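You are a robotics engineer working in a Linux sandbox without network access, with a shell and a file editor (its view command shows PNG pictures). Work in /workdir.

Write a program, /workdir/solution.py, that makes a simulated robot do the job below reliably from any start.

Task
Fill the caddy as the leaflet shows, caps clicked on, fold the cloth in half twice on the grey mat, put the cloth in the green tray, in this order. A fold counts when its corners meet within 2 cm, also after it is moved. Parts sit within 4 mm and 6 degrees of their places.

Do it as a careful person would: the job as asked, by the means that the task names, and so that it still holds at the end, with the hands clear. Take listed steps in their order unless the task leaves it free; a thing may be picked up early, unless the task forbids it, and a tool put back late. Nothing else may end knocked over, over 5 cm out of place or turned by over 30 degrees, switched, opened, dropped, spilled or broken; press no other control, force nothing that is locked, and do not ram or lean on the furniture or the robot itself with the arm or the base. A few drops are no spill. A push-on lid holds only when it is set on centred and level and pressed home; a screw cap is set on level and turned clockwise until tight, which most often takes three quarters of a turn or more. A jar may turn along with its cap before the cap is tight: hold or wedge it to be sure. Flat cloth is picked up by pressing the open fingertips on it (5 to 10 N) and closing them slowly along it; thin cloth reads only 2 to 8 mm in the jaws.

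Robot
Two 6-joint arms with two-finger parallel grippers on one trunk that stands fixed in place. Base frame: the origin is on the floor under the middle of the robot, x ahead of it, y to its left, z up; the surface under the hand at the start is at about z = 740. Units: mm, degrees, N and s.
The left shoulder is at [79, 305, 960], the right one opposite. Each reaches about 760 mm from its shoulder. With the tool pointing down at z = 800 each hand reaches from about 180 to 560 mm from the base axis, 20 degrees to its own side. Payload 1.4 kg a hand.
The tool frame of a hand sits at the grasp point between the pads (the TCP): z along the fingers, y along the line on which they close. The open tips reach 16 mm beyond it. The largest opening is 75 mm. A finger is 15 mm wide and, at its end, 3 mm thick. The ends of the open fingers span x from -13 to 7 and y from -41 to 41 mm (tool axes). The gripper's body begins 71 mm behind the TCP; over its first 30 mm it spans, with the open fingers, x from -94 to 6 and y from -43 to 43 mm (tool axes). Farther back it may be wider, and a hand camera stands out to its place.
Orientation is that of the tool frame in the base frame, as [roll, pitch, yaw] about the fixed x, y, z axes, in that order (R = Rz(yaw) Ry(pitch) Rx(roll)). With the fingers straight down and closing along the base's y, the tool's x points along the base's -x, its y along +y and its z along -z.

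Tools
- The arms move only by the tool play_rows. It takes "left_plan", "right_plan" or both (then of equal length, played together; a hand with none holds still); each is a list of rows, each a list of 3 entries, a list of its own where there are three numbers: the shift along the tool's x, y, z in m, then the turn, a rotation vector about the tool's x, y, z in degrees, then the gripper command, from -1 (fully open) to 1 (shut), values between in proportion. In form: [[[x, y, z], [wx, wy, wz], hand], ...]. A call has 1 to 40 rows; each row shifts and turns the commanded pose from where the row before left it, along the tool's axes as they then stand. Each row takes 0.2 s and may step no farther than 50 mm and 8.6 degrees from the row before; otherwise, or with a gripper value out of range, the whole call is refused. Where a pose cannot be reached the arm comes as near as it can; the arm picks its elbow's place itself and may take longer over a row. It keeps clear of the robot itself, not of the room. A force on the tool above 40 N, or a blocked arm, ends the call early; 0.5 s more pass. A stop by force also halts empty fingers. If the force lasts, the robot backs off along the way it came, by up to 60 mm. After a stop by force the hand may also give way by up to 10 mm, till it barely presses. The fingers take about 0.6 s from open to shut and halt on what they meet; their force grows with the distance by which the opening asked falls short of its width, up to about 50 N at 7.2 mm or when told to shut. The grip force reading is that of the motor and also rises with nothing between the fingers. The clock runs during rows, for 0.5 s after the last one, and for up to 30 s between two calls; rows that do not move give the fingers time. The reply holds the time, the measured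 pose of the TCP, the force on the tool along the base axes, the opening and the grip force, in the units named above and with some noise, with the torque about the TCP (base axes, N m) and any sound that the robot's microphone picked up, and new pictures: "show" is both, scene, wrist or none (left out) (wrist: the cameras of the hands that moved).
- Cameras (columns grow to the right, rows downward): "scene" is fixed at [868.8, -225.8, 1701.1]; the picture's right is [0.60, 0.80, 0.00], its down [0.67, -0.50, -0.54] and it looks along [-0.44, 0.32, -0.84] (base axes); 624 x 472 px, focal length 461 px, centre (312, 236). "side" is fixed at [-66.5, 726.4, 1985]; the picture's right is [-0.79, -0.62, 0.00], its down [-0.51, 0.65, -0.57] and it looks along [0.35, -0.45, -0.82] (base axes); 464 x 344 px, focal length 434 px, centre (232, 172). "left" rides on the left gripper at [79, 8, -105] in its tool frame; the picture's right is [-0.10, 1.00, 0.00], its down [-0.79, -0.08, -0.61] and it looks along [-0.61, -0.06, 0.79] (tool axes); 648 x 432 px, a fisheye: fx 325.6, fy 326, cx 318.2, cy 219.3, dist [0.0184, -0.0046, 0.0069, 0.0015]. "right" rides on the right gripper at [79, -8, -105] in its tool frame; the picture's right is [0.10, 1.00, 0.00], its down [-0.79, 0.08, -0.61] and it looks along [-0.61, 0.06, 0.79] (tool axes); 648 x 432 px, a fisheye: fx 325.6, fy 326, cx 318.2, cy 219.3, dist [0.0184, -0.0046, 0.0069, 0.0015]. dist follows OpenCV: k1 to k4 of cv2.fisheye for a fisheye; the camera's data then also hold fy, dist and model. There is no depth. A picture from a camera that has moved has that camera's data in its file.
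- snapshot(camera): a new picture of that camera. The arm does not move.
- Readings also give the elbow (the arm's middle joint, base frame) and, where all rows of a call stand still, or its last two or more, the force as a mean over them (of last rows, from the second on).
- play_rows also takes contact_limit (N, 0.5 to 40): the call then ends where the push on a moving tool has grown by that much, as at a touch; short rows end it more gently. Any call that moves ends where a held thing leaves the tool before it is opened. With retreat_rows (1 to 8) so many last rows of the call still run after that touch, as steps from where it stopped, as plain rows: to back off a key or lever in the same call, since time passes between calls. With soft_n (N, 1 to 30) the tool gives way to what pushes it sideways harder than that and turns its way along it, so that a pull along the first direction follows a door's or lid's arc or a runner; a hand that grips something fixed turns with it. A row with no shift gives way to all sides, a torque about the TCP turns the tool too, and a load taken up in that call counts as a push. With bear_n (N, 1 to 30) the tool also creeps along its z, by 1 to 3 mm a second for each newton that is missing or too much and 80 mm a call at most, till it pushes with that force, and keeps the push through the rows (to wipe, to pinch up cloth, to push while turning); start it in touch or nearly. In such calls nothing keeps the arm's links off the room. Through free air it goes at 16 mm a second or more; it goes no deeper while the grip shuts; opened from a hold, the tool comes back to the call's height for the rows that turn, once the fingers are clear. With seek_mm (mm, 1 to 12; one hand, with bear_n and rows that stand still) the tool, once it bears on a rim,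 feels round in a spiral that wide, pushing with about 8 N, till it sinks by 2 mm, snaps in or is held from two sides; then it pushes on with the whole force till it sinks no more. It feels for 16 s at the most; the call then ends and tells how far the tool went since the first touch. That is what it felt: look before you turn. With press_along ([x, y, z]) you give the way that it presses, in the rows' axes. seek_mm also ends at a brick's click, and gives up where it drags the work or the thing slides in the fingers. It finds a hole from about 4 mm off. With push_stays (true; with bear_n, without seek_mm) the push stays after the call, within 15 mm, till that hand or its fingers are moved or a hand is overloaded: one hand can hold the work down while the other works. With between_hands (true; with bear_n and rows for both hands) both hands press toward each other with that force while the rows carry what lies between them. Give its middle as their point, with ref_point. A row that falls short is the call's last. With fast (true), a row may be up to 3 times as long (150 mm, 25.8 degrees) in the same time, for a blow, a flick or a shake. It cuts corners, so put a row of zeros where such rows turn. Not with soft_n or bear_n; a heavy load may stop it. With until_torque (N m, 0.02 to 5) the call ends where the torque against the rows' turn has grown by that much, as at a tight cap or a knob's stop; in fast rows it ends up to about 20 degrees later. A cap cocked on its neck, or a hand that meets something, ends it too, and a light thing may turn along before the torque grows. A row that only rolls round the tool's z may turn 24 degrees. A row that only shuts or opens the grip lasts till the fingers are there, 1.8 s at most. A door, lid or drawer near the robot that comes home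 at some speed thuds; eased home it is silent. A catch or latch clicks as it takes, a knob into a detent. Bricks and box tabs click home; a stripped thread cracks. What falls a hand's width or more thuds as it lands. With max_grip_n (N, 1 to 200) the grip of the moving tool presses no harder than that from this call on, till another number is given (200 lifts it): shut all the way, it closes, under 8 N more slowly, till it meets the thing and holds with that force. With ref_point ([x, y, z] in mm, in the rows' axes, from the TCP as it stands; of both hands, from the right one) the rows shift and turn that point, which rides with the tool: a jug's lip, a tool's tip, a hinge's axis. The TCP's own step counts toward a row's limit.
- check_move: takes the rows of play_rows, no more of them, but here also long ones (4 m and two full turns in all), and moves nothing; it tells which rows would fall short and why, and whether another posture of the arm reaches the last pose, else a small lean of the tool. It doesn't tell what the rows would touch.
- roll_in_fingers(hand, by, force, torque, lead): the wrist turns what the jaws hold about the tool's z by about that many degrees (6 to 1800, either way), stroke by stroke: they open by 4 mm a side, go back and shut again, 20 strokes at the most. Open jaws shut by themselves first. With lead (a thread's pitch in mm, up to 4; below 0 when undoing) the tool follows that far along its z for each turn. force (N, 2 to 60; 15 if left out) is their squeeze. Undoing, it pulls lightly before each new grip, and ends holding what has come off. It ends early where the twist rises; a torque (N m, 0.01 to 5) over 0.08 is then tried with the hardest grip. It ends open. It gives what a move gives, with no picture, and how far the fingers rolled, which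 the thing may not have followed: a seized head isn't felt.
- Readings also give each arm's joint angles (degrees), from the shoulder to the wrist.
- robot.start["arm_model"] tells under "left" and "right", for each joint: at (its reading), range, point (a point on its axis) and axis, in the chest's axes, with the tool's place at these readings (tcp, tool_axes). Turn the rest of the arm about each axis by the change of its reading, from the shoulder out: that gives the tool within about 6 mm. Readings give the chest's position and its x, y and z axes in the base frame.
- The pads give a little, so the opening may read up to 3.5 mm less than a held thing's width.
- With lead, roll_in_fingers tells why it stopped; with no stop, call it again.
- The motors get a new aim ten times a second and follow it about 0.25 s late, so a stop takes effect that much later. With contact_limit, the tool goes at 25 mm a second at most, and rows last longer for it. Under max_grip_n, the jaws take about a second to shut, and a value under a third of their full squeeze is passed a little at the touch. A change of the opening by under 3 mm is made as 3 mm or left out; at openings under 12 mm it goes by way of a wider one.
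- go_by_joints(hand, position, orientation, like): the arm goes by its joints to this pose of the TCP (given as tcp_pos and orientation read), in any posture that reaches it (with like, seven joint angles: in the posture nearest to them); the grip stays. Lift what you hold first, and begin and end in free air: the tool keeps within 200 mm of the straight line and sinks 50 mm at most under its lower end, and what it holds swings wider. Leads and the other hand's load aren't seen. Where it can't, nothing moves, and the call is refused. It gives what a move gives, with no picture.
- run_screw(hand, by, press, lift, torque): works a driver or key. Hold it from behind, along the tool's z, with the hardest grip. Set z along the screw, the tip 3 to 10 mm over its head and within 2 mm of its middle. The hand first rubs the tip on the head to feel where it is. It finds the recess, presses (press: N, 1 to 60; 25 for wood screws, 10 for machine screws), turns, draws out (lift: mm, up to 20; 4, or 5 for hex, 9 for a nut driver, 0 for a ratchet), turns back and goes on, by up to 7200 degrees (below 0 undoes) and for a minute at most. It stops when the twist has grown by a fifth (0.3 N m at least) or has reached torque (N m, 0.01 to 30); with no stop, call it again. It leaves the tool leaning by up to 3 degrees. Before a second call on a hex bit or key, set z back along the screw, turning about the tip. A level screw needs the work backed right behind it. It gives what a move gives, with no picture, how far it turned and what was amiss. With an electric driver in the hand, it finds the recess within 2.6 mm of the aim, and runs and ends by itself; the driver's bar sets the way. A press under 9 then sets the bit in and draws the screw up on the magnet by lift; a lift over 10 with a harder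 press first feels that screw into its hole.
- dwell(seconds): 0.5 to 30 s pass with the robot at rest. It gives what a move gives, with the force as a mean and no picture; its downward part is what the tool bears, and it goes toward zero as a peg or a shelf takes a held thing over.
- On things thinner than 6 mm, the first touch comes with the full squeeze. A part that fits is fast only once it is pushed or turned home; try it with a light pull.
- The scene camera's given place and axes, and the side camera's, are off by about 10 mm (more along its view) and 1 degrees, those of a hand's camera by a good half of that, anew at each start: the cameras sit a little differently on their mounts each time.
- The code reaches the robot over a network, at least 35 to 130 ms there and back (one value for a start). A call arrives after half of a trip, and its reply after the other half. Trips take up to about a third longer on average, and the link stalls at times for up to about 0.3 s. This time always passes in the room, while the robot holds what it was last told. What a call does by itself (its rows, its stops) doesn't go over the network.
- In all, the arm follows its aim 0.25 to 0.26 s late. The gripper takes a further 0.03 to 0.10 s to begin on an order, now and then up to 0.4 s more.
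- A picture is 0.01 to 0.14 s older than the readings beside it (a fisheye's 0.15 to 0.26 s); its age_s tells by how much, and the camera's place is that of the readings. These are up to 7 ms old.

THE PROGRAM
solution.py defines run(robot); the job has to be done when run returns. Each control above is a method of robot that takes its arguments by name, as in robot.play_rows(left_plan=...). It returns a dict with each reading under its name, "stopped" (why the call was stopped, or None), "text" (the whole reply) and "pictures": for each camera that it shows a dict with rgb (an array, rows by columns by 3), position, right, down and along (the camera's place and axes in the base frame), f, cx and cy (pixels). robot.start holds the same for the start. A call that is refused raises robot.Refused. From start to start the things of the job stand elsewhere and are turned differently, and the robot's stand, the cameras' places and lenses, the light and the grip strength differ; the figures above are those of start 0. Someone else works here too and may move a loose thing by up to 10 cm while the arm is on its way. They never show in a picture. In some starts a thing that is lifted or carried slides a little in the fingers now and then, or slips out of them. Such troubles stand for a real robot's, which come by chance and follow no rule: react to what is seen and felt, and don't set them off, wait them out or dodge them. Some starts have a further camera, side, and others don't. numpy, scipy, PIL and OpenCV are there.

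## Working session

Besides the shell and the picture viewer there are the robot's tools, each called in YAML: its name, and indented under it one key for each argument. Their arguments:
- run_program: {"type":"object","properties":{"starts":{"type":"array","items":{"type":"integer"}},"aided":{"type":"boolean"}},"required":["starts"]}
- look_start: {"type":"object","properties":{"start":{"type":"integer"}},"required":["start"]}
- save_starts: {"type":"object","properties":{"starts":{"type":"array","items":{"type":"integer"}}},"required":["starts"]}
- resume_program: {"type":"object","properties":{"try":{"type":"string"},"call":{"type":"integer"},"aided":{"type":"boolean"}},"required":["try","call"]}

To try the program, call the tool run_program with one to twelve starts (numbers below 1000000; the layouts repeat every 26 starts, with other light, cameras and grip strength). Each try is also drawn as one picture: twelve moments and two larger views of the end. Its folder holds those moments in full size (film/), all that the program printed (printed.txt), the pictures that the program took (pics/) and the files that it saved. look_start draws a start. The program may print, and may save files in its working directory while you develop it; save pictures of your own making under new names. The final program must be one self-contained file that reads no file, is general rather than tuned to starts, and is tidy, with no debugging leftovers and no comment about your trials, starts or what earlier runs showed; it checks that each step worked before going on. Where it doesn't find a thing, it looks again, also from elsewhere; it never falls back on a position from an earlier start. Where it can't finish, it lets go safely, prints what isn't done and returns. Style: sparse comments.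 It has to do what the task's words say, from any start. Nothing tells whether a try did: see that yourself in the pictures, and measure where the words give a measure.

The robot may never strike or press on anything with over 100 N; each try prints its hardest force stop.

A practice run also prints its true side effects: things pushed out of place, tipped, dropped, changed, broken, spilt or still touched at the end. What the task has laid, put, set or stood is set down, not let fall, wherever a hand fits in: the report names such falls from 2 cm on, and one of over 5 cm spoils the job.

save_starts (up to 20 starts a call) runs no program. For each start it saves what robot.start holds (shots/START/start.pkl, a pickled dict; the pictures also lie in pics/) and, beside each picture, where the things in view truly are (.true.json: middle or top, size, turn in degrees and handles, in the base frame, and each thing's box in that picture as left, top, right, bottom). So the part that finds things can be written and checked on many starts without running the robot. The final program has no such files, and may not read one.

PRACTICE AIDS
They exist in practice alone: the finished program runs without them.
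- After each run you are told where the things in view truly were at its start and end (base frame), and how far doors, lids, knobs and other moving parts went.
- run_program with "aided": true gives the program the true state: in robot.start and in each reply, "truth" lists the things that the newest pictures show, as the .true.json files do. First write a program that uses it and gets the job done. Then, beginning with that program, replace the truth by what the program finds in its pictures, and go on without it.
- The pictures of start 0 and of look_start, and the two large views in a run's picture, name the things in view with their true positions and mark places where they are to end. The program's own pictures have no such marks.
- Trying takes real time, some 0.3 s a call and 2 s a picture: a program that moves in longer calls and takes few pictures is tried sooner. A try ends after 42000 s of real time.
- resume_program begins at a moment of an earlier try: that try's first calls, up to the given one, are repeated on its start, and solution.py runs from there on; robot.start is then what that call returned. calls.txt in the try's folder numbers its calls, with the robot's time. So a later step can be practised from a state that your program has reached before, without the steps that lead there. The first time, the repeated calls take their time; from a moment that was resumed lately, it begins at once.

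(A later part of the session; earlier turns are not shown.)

```bash
cd /workdir && cat >> tmp/e.py <<'E'
block(f,"        goal = goal * flat(-5, 6, 0, 5)\n","        self.spread(self.far_corners(corners, 70)",'''        corners = {arm: (goal * Pose([40, HAND[arm.side] * SIDE / 2 - 8, 0])).p for arm in self.arms}
        goal = goal * flat(-5, 6, 0, 5)
        self.spread(goal, (50, 235, 0))
        pull = goal.R @ -np.clip((goal.inv() * self.far_corners(corners, 70)).p, [10, -30, 0], [70, 30, 0])
        self.spread(goal.shifted(pull), (50, 235, 0), (105, 165, 0))
        corners = {arm: corner + pull for arm, corner in corners.items()}
''')
block(f,"        for on, back, up, yaw in K('peel', PEEL)[:-1] * K('film', 0)","        self.unroll({arm: (hinge, out)}, 2)",'''        peel = lambda vias: self.carry({arm: [self.holding(arm, hinge + on * across - back * ahead + up * UP, rot(2, -yaw) @ across) for on, back, up, yaw in vias]}, 12)
        peel(PEEL[:K('cut', 4)])
        view = self.look(arm)
        seen = cloth_corner([view], target, ahead, across, MAT + 3, 30)
        self.tell('target', seen, view); log('   moved', None if seen is None else (seen - target)[:2].round(), 'truly', (self.corners()[[2, 1]] - target)[:, :2].round().ravel())  # dev
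        peel(PEEL[K('cut', 4):])
''')
E
PYTHONPATH=. python3 tmp/e.py && cat dev/cdbg.py | head -60 && ./var.sh none "{(1015,1041,1067,1000,1023,1006):dict(cut=4),(1003,1005,1009,1013,1020,1004):dict(cut=5)}" dbg cdbg cgo
```

```text
def _corners(self):
    T = self.robot.truth
    if 'cloth' not in T or 'grey mat' not in T: return None
    m = T['grey mat']['top']; C = (self.mat * flat(m[0], m[1], MAT).inv()).carry(np.array(T['cloth']['own_corners'], float))
    if not hasattr(self, 'c0'): self.c0 = int(np.argmax(C[:, 1] - C[:, 0]))
    return np.roll(C, -self.c0, 0)[::-1 if hasattr(self, 'flipped') else 1]
def _tell(self, tag, seen=None, view=None):
    C = _corners(self); s = ''
    if view is not None: cv2.imwrite('v_%03d_%s.jpg' % (self.robot.n, tag.replace(' ', '-')), view.rgb[..., ::-1])
    if C is None: return log(tag, self.robot.n, seen)
    f = lambda c: '%4.0f,%4.0f,%3.0f|' % tuple(c @ getattr(self, 'turned', np.eye(3))); t = self.robot.truth['cloth']
    if seen is not None: s = 'err ' + ' '.join('%.1f,%.1f' % tuple((p - C[norm(C - p).argmin()])[:2]) for p in np.atleast_2d(seen))
    elif view is not None and tag[:3] in ('nea', 'far', 'end'): s = 'UNSEEN'
    two = norm(C[0] - C[1]) < 150
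    log('%-12s %3d c3 %s' % (tag, self.robot.n, f(self.mat.inv().carry(C[3:])[0])), f(C[0] - C[2 if two else 3]), *((f(C[1] - C[2]), f(C[3] - C[2]), 'SPREAD %.0f xy %.0f' % (max(norm(p - q) for p, q in combinations(C, 2)), max(norm((p - q)[:2]) for p, q in combinations(C, 2)))) if two else (f(C[1] - C[2]), '%.0f %.0f' % (norm(C[0] - C[1]), norm(C[2] - C[3])))),
        'top %.0f' % (t['top_z'] - MAT), '%.1f %.1f' % (self.left.opening, self.right.opening), s)
def _fingers(self, arm, way):
    T = arm.tool(); f = T.carry(fingertip(T.R) + np.array([[0, 1, 0], [0, -1, 0]]) * arm.opening / 2); f = f[np.argsort(f @ way)]
    if arm.opening > 15:
        self._f0 = f; C = _corners(self)
        if C is not None: log('     pin', *[(np.array([way, np.cross(UP, way)]) @ (f[1] - c)).round() for c in C if norm(c - f[0]) < 50][:2])
    else: log('     pinch', arm.side, 'tilt %.0f z %.1f %.1f -> %.1f inner slid %.1f opening %.1f' % (np.degrees(np.arccos(-T.R[2, 2])), *(self._f0[:, 2] - MAT), f[0, 2] - MAT, (f[1] - self._f0[1]) @ way, arm.opening))
Motion.tell, Motion.fingers, Motion.corners = _tell, _fingers, _corners
_K = {}
def K(name, default): return _K.get(name, default)
def pick_variant():
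    V = eval(open('/workdir/tmp/variants').read()); k = 0
    if isinstance(V, dict): V = [v for S, v in V.items() if int(os.getcwd().split('start')[-1].split('_')[0]) in S] or [{}]
    while True:
        try: os.mkdir('/workdir/tmp/lock/%d' % k + isinstance(V, tuple) * os.getcwd().split('start')[-1].split('_')[0].rjust(6, '_')); break
        except FileExistsError: k += 1
    _K.update(V[k % len(V)]); log('VARIANT', _K)

def _say(self, tag, arm, corner, way):
    C = _corners(self)
    if C is None: return
    F = np.array([way, np.cross(UP, way), UP]); C = (C[[2, 1, 0, 3] if norm(C[0] - C[1]) < 150 else [3, 0]] - corner) @ F.T
    T = arm.tool(); f = T.carry(fingertip(T.R) + np.array([[0, 1, 0], [0, -1, 0]]) * arm.opening / 2); f = (f[np.argsort(f @ way)] - corner) @ F.T
    log('.%-6s' % tag, '%.0f %.0f %.1f %.1f #' % (*f[0], f[1, 2]), '|'.join('%.0f %.0f %.0f' % tuple(c) for c in C), arm.opening)
Motion.say = _say
def _trial(b):
    arm = b.right; corner, edges = b.stack; depth = K('depth', 42); way = -unit(sum(edges)); b.shot('x'); C = b.corners(); corner = level(C[2])
    say = lambda tag: (cv2.imwrite('v_%03d_%s.jpg' % (b.robot.n, tag), b.look(arm).rgb[..., ::-1]), b.say(tag, arm, corner, way))
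    out = 5 - min((C - corner) @ way); arm.facing = -1
    tool = b.astride(arm, corner, way, -1, depth, 4, out)
    b.hover(arm, tool, depth + out); say('before'); b.scoop(arm, tool, way, 4)
    b.carry({arm: [arm.tool().shifted(22 * UP + 5 * way), b.holding(arm, level(arm.grasp + 15 * way, MAT + 50), way)]}, 12); say('up')
    if b.corners()[:, 2].min() < MAT + 25: raise Stuck('missed')
    spot = level(arm.grasp + 280 * way)
    b.carry({arm: [b.holding(arm, spot - back * way + up * UP, way) for back, up in [(245, 125), (190, 230), (170, 200), (130, 160), (80, 105), (35, 45), (15, 22)]]}, 12)
    b.unroll({arm: (spot, way)}, depth, 4, 3); corner = spot; say('free')
Folder.trial = _trial
def _rear(self, tag, hinges, picture=False):
    for arm, (spot, way) in hinges.items():
        if picture: cv2.imwrite('v_%03d_%s-%s.jpg' % (self.robot.n, tag, arm.side), self.look(arm).rgb[..., ::-1])
        C = _corners(self)
        if C is None: return
        lo, hi = (2, 3) if len(hinges) == 1 else (3, 0) if arm is self.left else (2, 1)
        F = np.array([way, np.cross(UP, way), UP]); f = arm.tool().carry(TIP + np.array([[0, 1, 0], [0, -1, 0]]) * arm.opening / 2); f = f[np.argmin(f @ way)]
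        a, c = F @ (f - level(C[lo])), F @ (C[hi] - level(C[lo]))
```

run_program:
  starts: [1015,1041,1067,1000,1023,1006,1003,1005,1009,1013,1020,1004]
  aided: true

```text
start 1015: the program ran to its end; ended at 606 s after 287 calls; force stops 0; side effects: none; picture: runs/191_start1015/film.png
truly, at the start (base frame, mm): marker caddy middle [689.0, 77.0, 763.0], turned -174.0 degrees; black marker middle [473.0, 147.0, 755.0], turned -90.0 degrees; blue marker middle [473.0, 235.0, 755.0], turned -90.0 degrees; red marker middle [473.0, 105.0, 755.0], turned -90.0 degrees; green marker middle [473.0, 191.0, 755.0], turned -90.0 degrees; board eraser middle [657.0, 225.0, 755.0], turned -103.0 degrees; board spray bottle middle [375.0, -120.0, 798.0], turned -109.0 degrees; black marker cap middle [454.0, 25.0, 750.0], turned 161.0 degrees; blue marker cap middle [392.0, -14.0, 750.0], turned -91.0 degrees; red marker cap middle [631.0, -65.0, 752.0], turned -139.0 degrees; green marker cap middle [362.0, 231.0, 750.0], turned 118.0 degrees; cloth middle [613.0, -254.0, 744.0], its own corners [[433.0, -133.0, 743.0], [491.0, -433.0, 743.0], [792.0, -370.0, 741.0], [738.0, -86.0, 743.0]], 99% lying open; grey mat top [584.0, -255.0, 742.0], turned -90.0 degrees; tray top [654.0, -588.0, 744.0], turned -84.0 degrees
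truly, at the end (base frame, mm): marker caddy middle [689.0, 77.0, 763.0], turned -174.0 degrees; black marker middle [473.0, 147.0, 755.0], turned -90.0 degrees; blue marker middle [473.0, 235.0, 755.0], turned -90.0 degrees; red marker middle [473.0, 105.0, 755.0], turned -90.0 degrees; green marker middle [473.0, 191.0, 755.0], turned -90.0 degrees; board eraser middle [657.0, 225.0, 755.0], turned -103.0 degrees; board spray bottle middle [626.0, 92.0, 804.0], turned -125.0 degrees; black marker cap middle [454.0, 25.0, 750.0], turned 161.0 degrees; blue marker cap middle [392.0, -14.0, 750.0], turned -91.0 degrees; red marker cap middle [631.0, -65.0, 752.0], turned -139.0 degrees; green marker cap middle [362.0, 231.0, 750.0], turned 118.0 degrees; cloth middle [632.0, -557.0, 755.0], its own corners [[706.0, -672.0, 750.0], [632.0, -601.0, 747.0], [637.0, -595.0, 745.0], [711.0, -662.0, 771.0]], 33% lying open; grey mat top [584.0, -255.0, 742.0], turned -90.0 degrees; tray top [640.0, -588.0, 744.0], turned -94.0 degrees
calls 287 real 868

start 1041: the program ran to its end; ended at 716 s after 357 calls; force stops 0; side effects: none; picture: runs/191_start1041/film.png
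truly, at the start (base frame, mm): marker caddy middle [689.0, 77.0, 763.0], turned -174.0 degrees; black marker middle [473.0, 147.0, 755.0], turned -90.0 degrees; blue marker middle [473.0, 235.0, 755.0], turned -90.0 degrees; red marker middle [473.0, 105.0, 755.0], turned -90.0 degrees; green marker middle [473.0, 191.0, 755.0], turned -90.0 degrees; board eraser middle [657.0, 225.0, 755.0], turned -103.0 degrees; board spray bottle middle [375.0, -120.0, 798.0], turned -109.0 degrees; black marker cap middle [454.0, 25.0, 750.0], turned 161.0 degrees; blue marker cap middle [392.0, -14.0, 750.0], turned -91.0 degrees; red marker cap middle [631.0, -65.0, 752.0], turned -139.0 degrees; green marker cap middle [362.0, 231.0, 750.0], turned 118.0 degrees; cloth middle [613.0, -254.0, 744.0], its own corners [[433.0, -133.0, 743.0], [491.0, -433.0, 743.0], [792.0, -370.0, 741.0], [738.0, -86.0, 743.0]], 99% lying open; grey mat top [584.0, -255.0, 742.0], turned -90.0 degrees; tray top [654.0, -588.0, 744.0], turned -84.0 degrees
truly, at the end (base frame, mm): marker caddy middle [689.0, 77.0, 763.0], turned -174.0 degrees; black marker middle [473.0, 147.0, 755.0], turned -90.0 degrees; blue marker middle [473.0, 235.0, 755.0], turned -90.0 degrees; red marker middle [473.0, 105.0, 755.0], turned -90.0 degrees; green marker middle [473.0, 191.0, 755.0], turned -90.0 degrees; board eraser middle [657.0, 225.0, 755.0], turned -103.0 degrees; board spray bottle middle [627.0, 91.0, 804.0], turned -67.0 degrees; black marker cap middle [454.0, 25.0, 750.0], turned 161.0 degrees; blue marker cap middle [392.0, -14.0, 750.0], turned -91.0 degrees; red marker cap middle [634.0, -64.0, 752.0], turned 21.0 degrees; green marker cap middle [362.0, 231.0, 750.0], turned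 118.0 degrees; cloth middle [602.0, -553.0, 756.0], its own corners [[689.0, -689.0, 750.0], [594.0, -480.0, 741.0], [580.0, -445.0, 743.0], [699.0, -677.0, 763.0]], 36% lying open; grey mat top [584.0, -255.0, 742.0], turned -90.0 degrees; tray top [634.0, -587.0, 744.0], turned -94.0 degrees
calls 357 real 911

start 1067: the program ran to its end; ended at 743 s after 369 calls; force stops 0; side effects: none; picture: runs/191_start1067/film.png
truly, at the start (base frame, mm): marker caddy middle [689.0, 77.0, 763.0], turned -174.0 degrees; black marker middle [473.0, 147.0, 755.0], turned -90.0 degrees; blue marker middle [473.0, 235.0, 755.0], turned -90.0 degrees; red marker middle [473.0, 105.0, 755.0], turned -90.0 degrees; green marker middle [473.0, 191.0, 755.0], turned -90.0 degrees; board eraser middle [657.0, 225.0, 755.0], turned -103.0 degrees; board spray bottle middle [375.0, -120.0, 798.0], turned -109.0 degrees; black marker cap middle [454.0, 25.0, 750.0], turned 161.0 degrees; blue marker cap middle [392.0, -14.0, 750.0], turned -91.0 degrees; red marker cap middle [631.0, -65.0, 752.0], turned -139.0 degrees; green marker cap middle [362.0, 231.0, 750.0], turned 118.0 degrees; cloth middle [613.0, -254.0, 744.0], its own corners [[433.0, -133.0, 743.0], [491.0, -433.0, 743.0], [792.0, -370.0, 741.0], [738.0, -86.0, 743.0]], 99% lying open; grey mat top [584.0, -255.0, 742.0], turned -90.0 degrees; tray top [654.0, -588.0, 744.0], turned -84.0 degrees
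truly, at the end (base frame, mm): marker caddy middle [689.0, 77.0, 763.0], turned -174.0 degrees; black marker middle [473.0, 147.0, 755.0], turned -90.0 degrees; blue marker middle [473.0, 235.0, 755.0], turned -90.0 degrees; red marker middle [473.0, 105.0, 755.0], turned -90.0 degrees; green marker middle [473.0, 191.0, 755.0], turned -90.0 degrees; board eraser middle [657.0, 225.0, 755.0], turned -103.0 degrees; board spray bottle middle [627.0, 90.0, 804.0], turned -64.0 degrees; black marker cap middle [454.0, 25.0, 750.0], turned 161.0 degrees; blue marker cap middle [392.0, -14.0, 750.0], turned -91.0 degrees; red marker cap middle [633.0, -64.0, 752.0], turned 20.0 degrees; green marker cap middle [362.0, 231.0, 750.0], turned 118.0 degrees; cloth middle [638.0, -595.0, 750.0], its own corners [[692.0, -684.0, 745.0], [703.0, -666.0, 750.0], [700.0, -675.0, 753.0], [695.0, -672.0, 759.0]], 26% lying open; grey mat top [584.0, -255.0, 742.0], turned -90.0 degrees; tray top [632.0, -589.0, 744.0], turned -95.0 degrees
calls 369 real 881

start 1000: the program ran to its end; ended at 518 s after 234 calls; force stops 0; side effects: none; picture: runs/191_start1000/film.png
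truly, at the start (base frame, mm): marker caddy middle [571.0, 362.0, 763.0], turned -6.0 degrees; black marker middle [423.0, 497.0, 755.0], turned -90.0 degrees; blue marker middle [423.0, 585.0, 755.0], turned -90.0 degrees; red marker middle [423.0, 455.0, 755.0], turned -90.0 degrees; green marker middle [423.0, 541.0, 755.0], turned -90.0 degrees; board eraser middle [563.0, 501.0, 755.0], turned -7.0 degrees; board spray bottle middle [325.0, 233.0, 798.0], turned 72.0 degrees; black marker cap middle [327.0, 352.0, 750.0], turned 163.0 degrees; blue marker cap middle [429.0, 307.0, 750.0], turned -158.0 degrees; red marker cap middle [325.0, 452.0, 750.0], turned -124.0 degrees; green marker cap middle [723.0, 469.0, 750.0], turned -174.0 degrees; cloth middle [534.0, 95.0, 744.0], its own corners [[363.0, 227.0, 743.0], [400.0, -76.0, 743.0], [705.0, -32.0, 743.0], [670.0, 253.0, 743.0]], 99% lying open; grey mat top [534.0, 95.0, 742.0], turned -90.0 degrees; tray top [695.0, -223.0, 744.0], turned -107.0 degrees
truly, at the end (base frame, mm): marker caddy middle [571.0, 362.0, 763.0], turned -6.0 degrees; black marker middle [423.0, 497.0, 755.0], turned -90.0 degrees; blue marker middle [423.0, 585.0, 755.0], turned -90.0 degrees; red marker middle [423.0, 455.0, 755.0], turned -90.0 degrees; green marker middle [423.0, 541.0, 755.0], turned -90.0 degrees; board eraser middle [563.0, 501.0, 755.0], turned -7.0 degrees; board spray bottle middle [628.0, 335.0, 804.0], turned 19.0 degrees; black marker cap middle [327.0, 352.0, 750.0], turned 163.0 degrees; blue marker cap middle [429.0, 307.0, 750.0], turned -158.0 degrees; red marker cap middle [325.0, 452.0, 750.0], turned -124.0 degrees; green marker cap middle [723.0, 469.0, 750.0], turned -174.0 degrees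; cloth middle [619.0, -200.0, 758.0], its own corners [[714.0, -326.0, 745.0], [645.0, -100.0, 743.0], [595.0, -66.0, 743.0], [725.0, -290.0, 745.0]], 36% lying open; grey mat top [534.0, 95.0, 742.0], turned -90.0 degrees; tray top [678.0, -235.0, 744.0], turned -107.0 degrees; green tray middle [678.0, -235.0, 755.0], turned -107.0 degrees; blue charging module middle [609.0, -390.0, 762.0], turned -87.0 degrees
calls 234 real 754

start 1023: the program ran to its end; ended at 516 s after 249 calls; force stops 0; side effects: none; picture: runs/191_start1023/film.png
truly, at the start (base frame, mm): marker caddy middle [582.0, 322.0, 763.0], turned 65.0 degrees; black marker middle [373.0, 397.0, 755.0], turned -90.0 degrees; blue marker middle [373.0, 485.0, 755.0], turned -90.0 degrees; red marker middle [373.0, 355.0, 755.0], turned -90.0 degrees; green marker middle [373.0, 441.0, 755.0], turned -90.0 degrees; board eraser middle [562.0, 470.0, 755.0], turned -5.0 degrees; board spray bottle middle [333.0, 272.0, 798.0], turned -104.0 degrees; black marker cap middle [276.0, 460.0, 750.0], turned 119.0 degrees; blue marker cap middle [436.0, 239.0, 750.0], turned 45.0 degrees; red marker cap middle [266.0, 327.0, 750.0], turned -142.0 degrees; green marker cap middle [263.0, 205.0, 750.0], turned -49.0 degrees; cloth middle [459.0, -14.0, 744.0], its own corners [[303.0, 136.0, 743.0], [307.0, -169.0, 743.0], [615.0, -159.0, 743.0], [611.0, 129.0, 743.0]], 100% lying open; grey mat top [484.0, -5.0, 742.0], turned -90.0 degrees; tray top [659.0, -333.0, 744.0], turned -99.0 degrees
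truly, at the end (base frame, mm): marker caddy middle [582.0, 322.0, 763.0], turned 65.0 degrees; black marker middle [373.0, 397.0, 755.0], turned -90.0 degrees; blue marker middle [373.0, 485.0, 755.0], turned -90.0 degrees; red marker middle [373.0, 355.0, 755.0], turned -90.0 degrees; green marker middle [373.0, 441.0, 755.0], turned -90.0 degrees; board eraser middle [562.0, 470.0, 755.0], turned -5.0 degrees; board spray bottle middle [333.0, 272.0, 798.0], turned -104.0 degrees; black marker cap middle [276.0, 460.0, 750.0], turned 119.0 degrees; blue marker cap middle [436.0, 239.0, 750.0], turned 45.0 degrees; red marker cap middle [266.0, 327.0, 750.0], turned -142.0 degrees; green marker cap middle [263.0, 205.0, 750.0], turned -49.0 degrees; cloth middle [644.0, -342.0, 750.0], its own corners [[707.0, -424.0, 750.0], [705.0, -423.0, 748.0], [704.0, -421.0, 745.0], [707.0, -420.0, 752.0]], 26% lying open; grey mat top [484.0, -5.0, 742.0], turned -90.0 degrees; tray top [637.0, -327.0, 744.0], turned -98.0 degrees
calls 249 real 762

start 1006: the program ran to its end; ended at 566 s after 249 calls; force stops 0; side effects: none; picture: runs/191_start1006/film.png
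truly, at the start (base frame, mm): marker caddy middle [691.0, 256.0, 763.0], turned 2.0 degrees; black marker middle [473.0, 397.0, 755.0], turned -90.0 degrees; blue marker middle [473.0, 485.0, 755.0], turned -90.0 degrees; red marker middle [473.0, 355.0, 755.0], turned -90.0 degrees; green marker middle [473.0, 441.0, 755.0], turned -90.0 degrees; board eraser middle [718.0, 420.0, 755.0], turned 51.0 degrees; board spray bottle middle [516.0, 222.0, 798.0], turned 91.0 degrees; black marker cap middle [392.0, 222.0, 750.0], turned -145.0 degrees; blue marker cap middle [440.0, 222.0, 750.0], turned -79.0 degrees; red marker cap middle [358.0, 466.0, 750.0], turned -42.0 degrees; green marker cap middle [533.0, 302.0, 750.0], turned -52.0 degrees; cloth middle [584.0, -5.0, 744.0], its own corners [[413.0, 127.0, 743.0], [450.0, -176.0, 743.0], [755.0, -132.0, 743.0], [720.0, 153.0, 743.0]], 99% lying open; grey mat top [584.0, -5.0, 742.0], turned -90.0 degrees; tray top [759.0, -339.0, 744.0], turned -96.0 degrees
truly, at the end (base frame, mm): marker caddy middle [691.0, 256.0, 763.0], turned 2.0 degrees; black marker middle [473.0, 397.0, 755.0], turned -90.0 degrees; blue marker middle [473.0, 485.0, 755.0], turned -90.0 degrees; red marker middle [473.0, 355.0, 755.0], turned -90.0 degrees; green marker middle [473.0, 441.0, 755.0], turned -90.0 degrees; board eraser middle [718.0, 420.0, 755.0], turned 51.0 degrees; board spray bottle middle [754.0, 237.0, 804.0], turned 114.0 degrees; black marker cap middle [392.0, 222.0, 750.0], turned -145.0 degrees; blue marker cap middle [440.0, 222.0, 750.0], turned -79.0 degrees; red marker cap middle [358.0, 466.0, 750.0], turned -42.0 degrees; green marker cap middle [533.0, 302.0, 750.0], turned -52.0 degrees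; cloth middle [747.0, -359.0, 748.0], its own corners [[808.0, -439.0, 759.0], [809.0, -440.0, 758.0], [814.0, -430.0, 754.0], [805.0, -432.0, 770.0]], 26% lying open; grey mat top [584.0, -5.0, 742.0], turned -90.0 degrees; tray top [739.0, -341.0, 744.0], turned -97.0 degrees
calls 249 real 845

start 1003: the program ran to its end; ended at 530 s after 254 calls; force stops 0; side effects: none; picture: runs/191_start1003/film.png
truly, at the start (base frame, mm): marker caddy middle [584.0, 212.0, 764.0], turned 44.0 degrees; black marker middle [373.0, 347.0, 755.0], turned -90.0 degrees; blue marker middle [373.0, 435.0, 755.0], turned -90.0 degrees; red marker middle [373.0, 305.0, 755.0], turned -90.0 degrees; green marker middle [373.0, 391.0, 755.0], turned -90.0 degrees; board eraser middle [639.0, 396.0, 755.0], turned -171.0 degrees; board spray bottle middle [513.0, 364.0, 798.0], turned -111.0 degrees; black marker cap middle [440.0, 250.0, 750.0], turned 77.0 degrees; blue marker cap middle [390.0, 174.0, 750.0], turned -156.0 degrees; red marker cap middle [291.0, 245.0, 750.0], turned 103.0 degrees; green marker cap middle [272.0, 350.0, 750.0], turned 65.0 degrees; cloth middle [450.0, -87.0, 744.0], its own corners [[284.0, 52.0, 743.0], [309.0, -252.0, 743.0], [616.0, -221.0, 743.0], [592.0, 67.0, 743.0]], 99% lying open; grey mat top [484.0, -55.0, 742.0], turned -90.0 degrees; tray top [641.0, -386.0, 744.0], turned -89.0 degrees
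truly, at the end (base frame, mm): marker caddy middle [584.0, 212.0, 764.0], turned 44.0 degrees; black marker middle [373.0, 347.0, 755.0], turned -90.0 degrees; blue marker middle [373.0, 435.0, 755.0], turned -90.0 degrees; red marker middle [373.0, 305.0, 755.0], turned -90.0 degrees; green marker middle [373.0, 391.0, 755.0], turned -90.0 degrees; board eraser middle [639.0, 396.0, 755.0], turned -171.0 degrees; board spray bottle middle [513.0, 364.0, 798.0], turned -111.0 degrees; black marker cap middle [440.0, 250.0, 750.0], turned 77.0 degrees; blue marker cap middle [390.0, 174.0, 750.0], turned -156.0 degrees; red marker cap middle [291.0, 245.0, 750.0], turned 103.0 degrees; green marker cap middle [272.0, 350.0, 750.0], turned 65.0 degrees; cloth middle [639.0, -400.0, 749.0], its own corners [[708.0, -466.0, 756.0], [714.0, -473.0, 758.0], [716.0, -461.0, 752.0], [711.0, -468.0, 760.0]], 26% lying open; grey mat top [484.0, -55.0, 742.0], turned -90.0 degrees; tray top [632.0, -386.0, 744.0], turned -90.0 degrees
calls 254 real 800

start 1005: the program ran to its end; ended at 450 s after 213 calls; force stops 0; side effects: none; picture: runs/191_start1005/film.png
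truly, at the start (base frame, mm): marker caddy middle [545.0, 237.0, 763.0], turned -96.0 degrees; black marker middle [373.0, 347.0, 755.0], turned -90.0 degrees; blue marker middle [373.0, 435.0, 755.0], turned -90.0 degrees; red marker middle [373.0, 305.0, 755.0], turned -90.0 degrees; green marker middle [373.0, 391.0, 755.0], turned -90.0 degrees; board eraser middle [605.0, 419.0, 755.0], turned 142.0 degrees; board spray bottle middle [338.0, 228.0, 798.0], turned -17.0 degrees; black marker cap middle [270.0, 293.0, 750.0], turned 165.0 degrees; blue marker cap middle [417.0, 198.0, 750.0], turned 142.0 degrees; red marker cap middle [645.0, 216.0, 750.0], turned 117.0 degrees; green marker cap middle [354.0, 155.0, 751.0], turned 98.0 degrees; cloth middle [521.0, -68.0, 744.0], its own corners [[337.0, 46.0, 743.0], [405.0, -252.0, 743.0], [704.0, -178.0, 741.0], [640.0, 104.0, 743.0]], 99% lying open; grey mat top [484.0, -55.0, 742.0], turned -90.0 degrees; tray top [549.0, -382.0, 744.0], turned -86.0 degrees
truly, at the end (base frame, mm): marker caddy middle [512.0, 299.0, 763.0], turned -95.0 degrees; black marker middle [373.0, 347.0, 755.0], turned -90.0 degrees; blue marker middle [373.0, 435.0, 755.0], turned -90.0 degrees; red marker middle [373.0, 305.0, 755.0], turned -90.0 degrees; green marker middle [373.0, 391.0, 755.0], turned -90.0 degrees; board eraser middle [605.0, 419.0, 755.0], turned 142.0 degrees; board spray bottle middle [338.0, 228.0, 798.0], turned -17.0 degrees; black marker cap middle [270.0, 293.0, 750.0], turned 165.0 degrees; blue marker cap middle [417.0, 198.0, 750.0], turned 142.0 degrees; red marker cap middle [645.0, 216.0, 750.0], turned 117.0 degrees; green marker cap middle [354.0, 155.0, 751.0], turned 98.0 degrees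; cloth middle [560.0, -390.0, 749.0], its own corners [[632.0, -455.0, 751.0], [632.0, -463.0, 749.0], [631.0, -462.0, 745.0], [632.0, -455.0, 753.0]], 26% lying open; grey mat top [484.0, -55.0, 742.0], turned -90.0 degrees; tray top [549.0, -382.0, 744.0], turned -86.0 degrees
calls 213 real 760

start 1009: the program ran to its end; ended at 452 s after 197 calls; force stops 0; side effects: none; picture: runs/191_start1009/film.png
truly, at the start (base frame, mm): marker caddy middle [605.0, 261.0, 763.0], turned -141.0 degrees; black marker middle [373.0, 347.0, 755.0], turned -90.0 degrees; blue marker middle [373.0, 435.0, 755.0], turned -90.0 degrees; red marker middle [373.0, 305.0, 755.0], turned -90.0 degrees; green marker middle [373.0, 391.0, 755.0], turned -90.0 degrees; board eraser middle [635.0, 418.0, 755.0], turned -29.0 degrees; board spray bottle middle [365.0, 224.0, 798.0], turned 97.0 degrees; black marker cap middle [474.0, 282.0, 750.0], turned 130.0 degrees; blue marker cap middle [299.0, 168.0, 750.0], turned -164.0 degrees; red marker cap middle [459.0, 169.0, 750.0], turned 7.0 degrees; green marker cap middle [377.0, 165.0, 750.0], turned 116.0 degrees; cloth middle [524.0, -80.0, 744.0], its own corners [[355.0, 56.0, 743.0], [386.0, -248.0, 743.0], [692.0, -211.0, 741.0], [663.0, 76.0, 743.0]], 99% lying open; grey mat top [484.0, -55.0, 742.0], turned -90.0 degrees; tray top [708.0, -372.0, 744.0], turned -86.0 degrees
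truly, at the end (base frame, mm): marker caddy middle [605.0, 261.0, 763.0], turned -141.0 degrees; black marker middle [373.0, 347.0, 755.0], turned -90.0 degrees; blue marker middle [373.0, 435.0, 755.0], turned -90.0 degrees; red marker middle [373.0, 305.0, 755.0], turned -90.0 degrees; green marker middle [373.0, 391.0, 755.0], turned -90.0 degrees; board eraser middle [635.0, 418.0, 755.0], turned -29.0 degrees; board spray bottle middle [365.0, 224.0, 798.0], turned 97.0 degrees; black marker cap middle [474.0, 282.0, 750.0], turned 130.0 degrees; blue marker cap middle [299.0, 168.0, 750.0], turned -164.0 degrees; red marker cap middle [459.0, 169.0, 750.0], turned 7.0 degrees; green marker cap middle [377.0, 165.0, 750.0], turned 116.0 degrees; cloth middle [689.0, -388.0, 748.0], its own corners [[766.0, -454.0, 750.0], [767.0, -455.0, 746.0], [768.0, -451.0, 745.0], [766.0, -452.0, 752.0]], 26% lying open; grey mat top [484.0, -55.0, 742.0], turned -90.0 degrees; tray top [686.0, -376.0, 744.0], turned -87.0 degrees
calls 197 real 735

start 1013: the program ran to its end; ended at 372 s after 183 calls; force stops 0; side effects: none; picture: runs/191_start1013/film.png
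truly, at the start (base frame, mm): marker caddy middle [531.0, 236.0, 763.0], turned -93.0 degrees; black marker middle [373.0, 347.0, 755.0], turned -90.0 degrees; blue marker middle [373.0, 435.0, 755.0], turned -90.0 degrees; red marker middle [373.0, 305.0, 755.0], turned -90.0 degrees; green marker middle [373.0, 391.0, 755.0], turned -90.0 degrees; board eraser middle [633.0, 394.0, 755.0], turned -176.0 degrees; board spray bottle middle [641.0, 237.0, 798.0], turned -132.0 degrees; black marker cap middle [423.0, 211.0, 750.0], turned -44.0 degrees; blue marker cap middle [662.0, 304.0, 750.0], turned 117.0 degrees; red marker cap middle [472.0, 390.0, 750.0], turned 93.0 degrees; green marker cap middle [269.0, 402.0, 750.0], turned 58.0 degrees; cloth middle [486.0, -24.0, 744.0], its own corners [[313.0, 106.0, 743.0], [355.0, -197.0, 743.0], [659.0, -149.0, 743.0], [619.0, 137.0, 743.0]], 99% lying open; grey mat top [484.0, -55.0, 742.0], turned -90.0 degrees; tray top [612.0, -365.0, 744.0], turned -86.0 degrees
truly, at the end (base frame, mm): marker caddy middle [531.0, 236.0, 763.0], turned -93.0 degrees; black marker middle [373.0, 347.0, 755.0], turned -90.0 degrees; blue marker middle [373.0, 435.0, 755.0], turned -90.0 degrees; red marker middle [373.0, 305.0, 755.0], turned -90.0 degrees; green marker middle [373.0, 391.0, 755.0], turned -90.0 degrees; board eraser middle [633.0, 394.0, 755.0], turned -176.0 degrees; board spray bottle middle [641.0, 237.0, 798.0], turned -132.0 degrees; black marker cap middle [423.0, 211.0, 750.0], turned -44.0 degrees; blue marker cap middle [662.0, 304.0, 750.0], turned 117.0 degrees; red marker cap middle [472.0, 390.0, 750.0], turned 93.0 degrees; green marker cap middle [269.0, 402.0, 750.0], turned 58.0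 degrees; cloth middle [604.0, -390.0, 748.0], its own corners [[681.0, -459.0, 753.0], [679.0, -458.0, 747.0], [678.0, -455.0, 745.0], [681.0, -455.0, 754.0]], 26% lying open; grey mat top [484.0, -55.0, 742.0], turned -90.0 degrees; tray top [593.0, -375.0, 744.0], turned -88.0 degrees
calls 183 real 587

start 1020: the program ran to its end; ended at 568 s after 281 calls; force stops 0; side effects: none; picture: runs/191_start1020/film.png
truly, at the start (base frame, mm): marker caddy middle [545.0, 317.0, 763.0], turned 88.0 degrees; black marker middle [323.0, 397.0, 755.0], turned -90.0 degrees; blue marker middle [323.0, 485.0, 755.0], turned -90.0 degrees; red marker middle [323.0, 355.0, 755.0], turned -90.0 degrees; green marker middle [323.0, 441.0, 755.0], turned -90.0 degrees; board eraser middle [494.0, 482.0, 755.0], turned 7.0 degrees; board spray bottle middle [415.0, 212.0, 798.0], turned 90.0 degrees; black marker cap middle [208.0, 421.0, 750.0], turned -66.0 degrees; blue marker cap middle [341.0, 232.0, 750.0], turned -174.0 degrees; red marker cap middle [415.0, 297.0, 750.0], turned -3.0 degrees; green marker cap middle [333.0, 305.0, 750.0], turned -129.0 degrees; cloth middle [410.0, 6.0, 744.0], its own corners [[239.0, 139.0, 743.0], [276.0, -165.0, 743.0], [581.0, -122.0, 743.0], [546.0, 165.0, 743.0]], 99% lying open; grey mat top [434.0, -5.0, 742.0], turned -90.0 degrees; tray top [505.0, -336.0, 744.0], turned -95.0 degrees
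truly, at the end (base frame, mm): marker caddy middle [545.0, 317.0, 763.0], turned 88.0 degrees; black marker middle [323.0, 397.0, 755.0], turned -90.0 degrees; blue marker middle [323.0, 485.0, 755.0], turned -90.0 degrees; red marker middle [323.0, 355.0, 755.0], turned -90.0 degrees; green marker middle [323.0, 441.0, 755.0], turned -90.0 degrees; board eraser middle [494.0, 482.0, 755.0], turned 7.0 degrees; board spray bottle middle [568.0, 378.0, 804.0], turned 59.0 degrees; black marker cap middle [208.0, 421.0, 750.0], turned -66.0 degrees; blue marker cap middle [341.0, 232.0, 750.0], turned -174.0 degrees; red marker cap middle [415.0, 297.0, 750.0], turned -3.0 degrees; green marker cap middle [333.0, 305.0, 750.0], turned -129.0 degrees; cloth middle [511.0, -352.0, 749.0], its own corners [[578.0, -428.0, 755.0], [571.0, -428.0, 748.0], [577.0, -428.0, 745.0], [580.0, -426.0, 755.0]], 26% lying open; grey mat top [434.0, -5.0, 742.0], turned -90.0 degrees; tray top [505.0, -337.0, 744.0], turned -96.0 degrees
calls 281 real 790

start 1004: the program ran to its end; ended at 415 s after 191 calls; force stops 0; side effects: none; picture: runs/191_start1004/film.png
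truly, at the start (base frame, mm): marker caddy middle [461.0, 209.0, 763.0], turned -90.0 degrees; black marker middle [323.0, 297.0, 755.0], turned -90.0 degrees; blue marker middle [323.0, 385.0, 755.0], turned -90.0 degrees; red marker middle [323.0, 255.0, 755.0], turned -90.0 degrees; green marker middle [323.0, 341.0, 755.0], turned -90.0 degrees; board eraser middle [592.0, 278.0, 755.0], turned 123.0 degrees; board spray bottle middle [276.0, 198.0, 798.0], turned 2.0 degrees; black marker cap middle [455.0, 365.0, 750.0], turned 0.0 degrees; blue marker cap middle [239.0, 141.0, 750.0], turned 23.0 degrees; red marker cap middle [629.0, 163.0, 750.0], turned -41.0 degrees; green marker cap middle [311.0, 132.0, 750.0], turned -89.0 degrees; cloth middle [464.0, -108.0, 744.0], its own corners [[281.0, 8.0, 743.0], [346.0, -291.0, 743.0], [646.0, -219.0, 741.0], [585.0, 63.0, 743.0]], 99% lying open; grey mat top [434.0, -105.0, 742.0], turned -90.0 degrees; tray top [643.0, -401.0, 744.0], turned -77.0 degrees
truly, at the end (base frame, mm): marker caddy middle [461.0, 209.0, 763.0], turned -90.0 degrees; black marker middle [323.0, 297.0, 755.0], turned -90.0 degrees; blue marker middle [323.0, 385.0, 755.0], turned -90.0 degrees; red marker middle [323.0, 255.0, 755.0], turned -90.0 degrees; green marker middle [323.0, 341.0, 755.0], turned -90.0 degrees; board eraser middle [592.0, 278.0, 755.0], turned 123.0 degrees; board spray bottle middle [276.0, 198.0, 798.0], turned 2.0 degrees; black marker cap middle [455.0, 365.0, 750.0], turned 0.0 degrees; blue marker cap middle [239.0, 141.0, 750.0], turned 23.0 degrees; red marker cap middle [629.0, 163.0, 750.0], turned -41.0 degrees; green marker cap middle [311.0, 132.0, 750.0], turned -89.0 degrees;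 cloth middle [645.0, -430.0, 751.0], its own corners [[728.0, -490.0, 754.0], [721.0, -489.0, 747.0], [727.0, -489.0, 745.0], [729.0, -487.0, 754.0]], 26% lying open; grey mat top [434.0, -105.0, 742.0], turned -90.0 degrees; tray top [634.0, -418.0, 744.0], turned -82.0 degrees
calls 191 real 652
```

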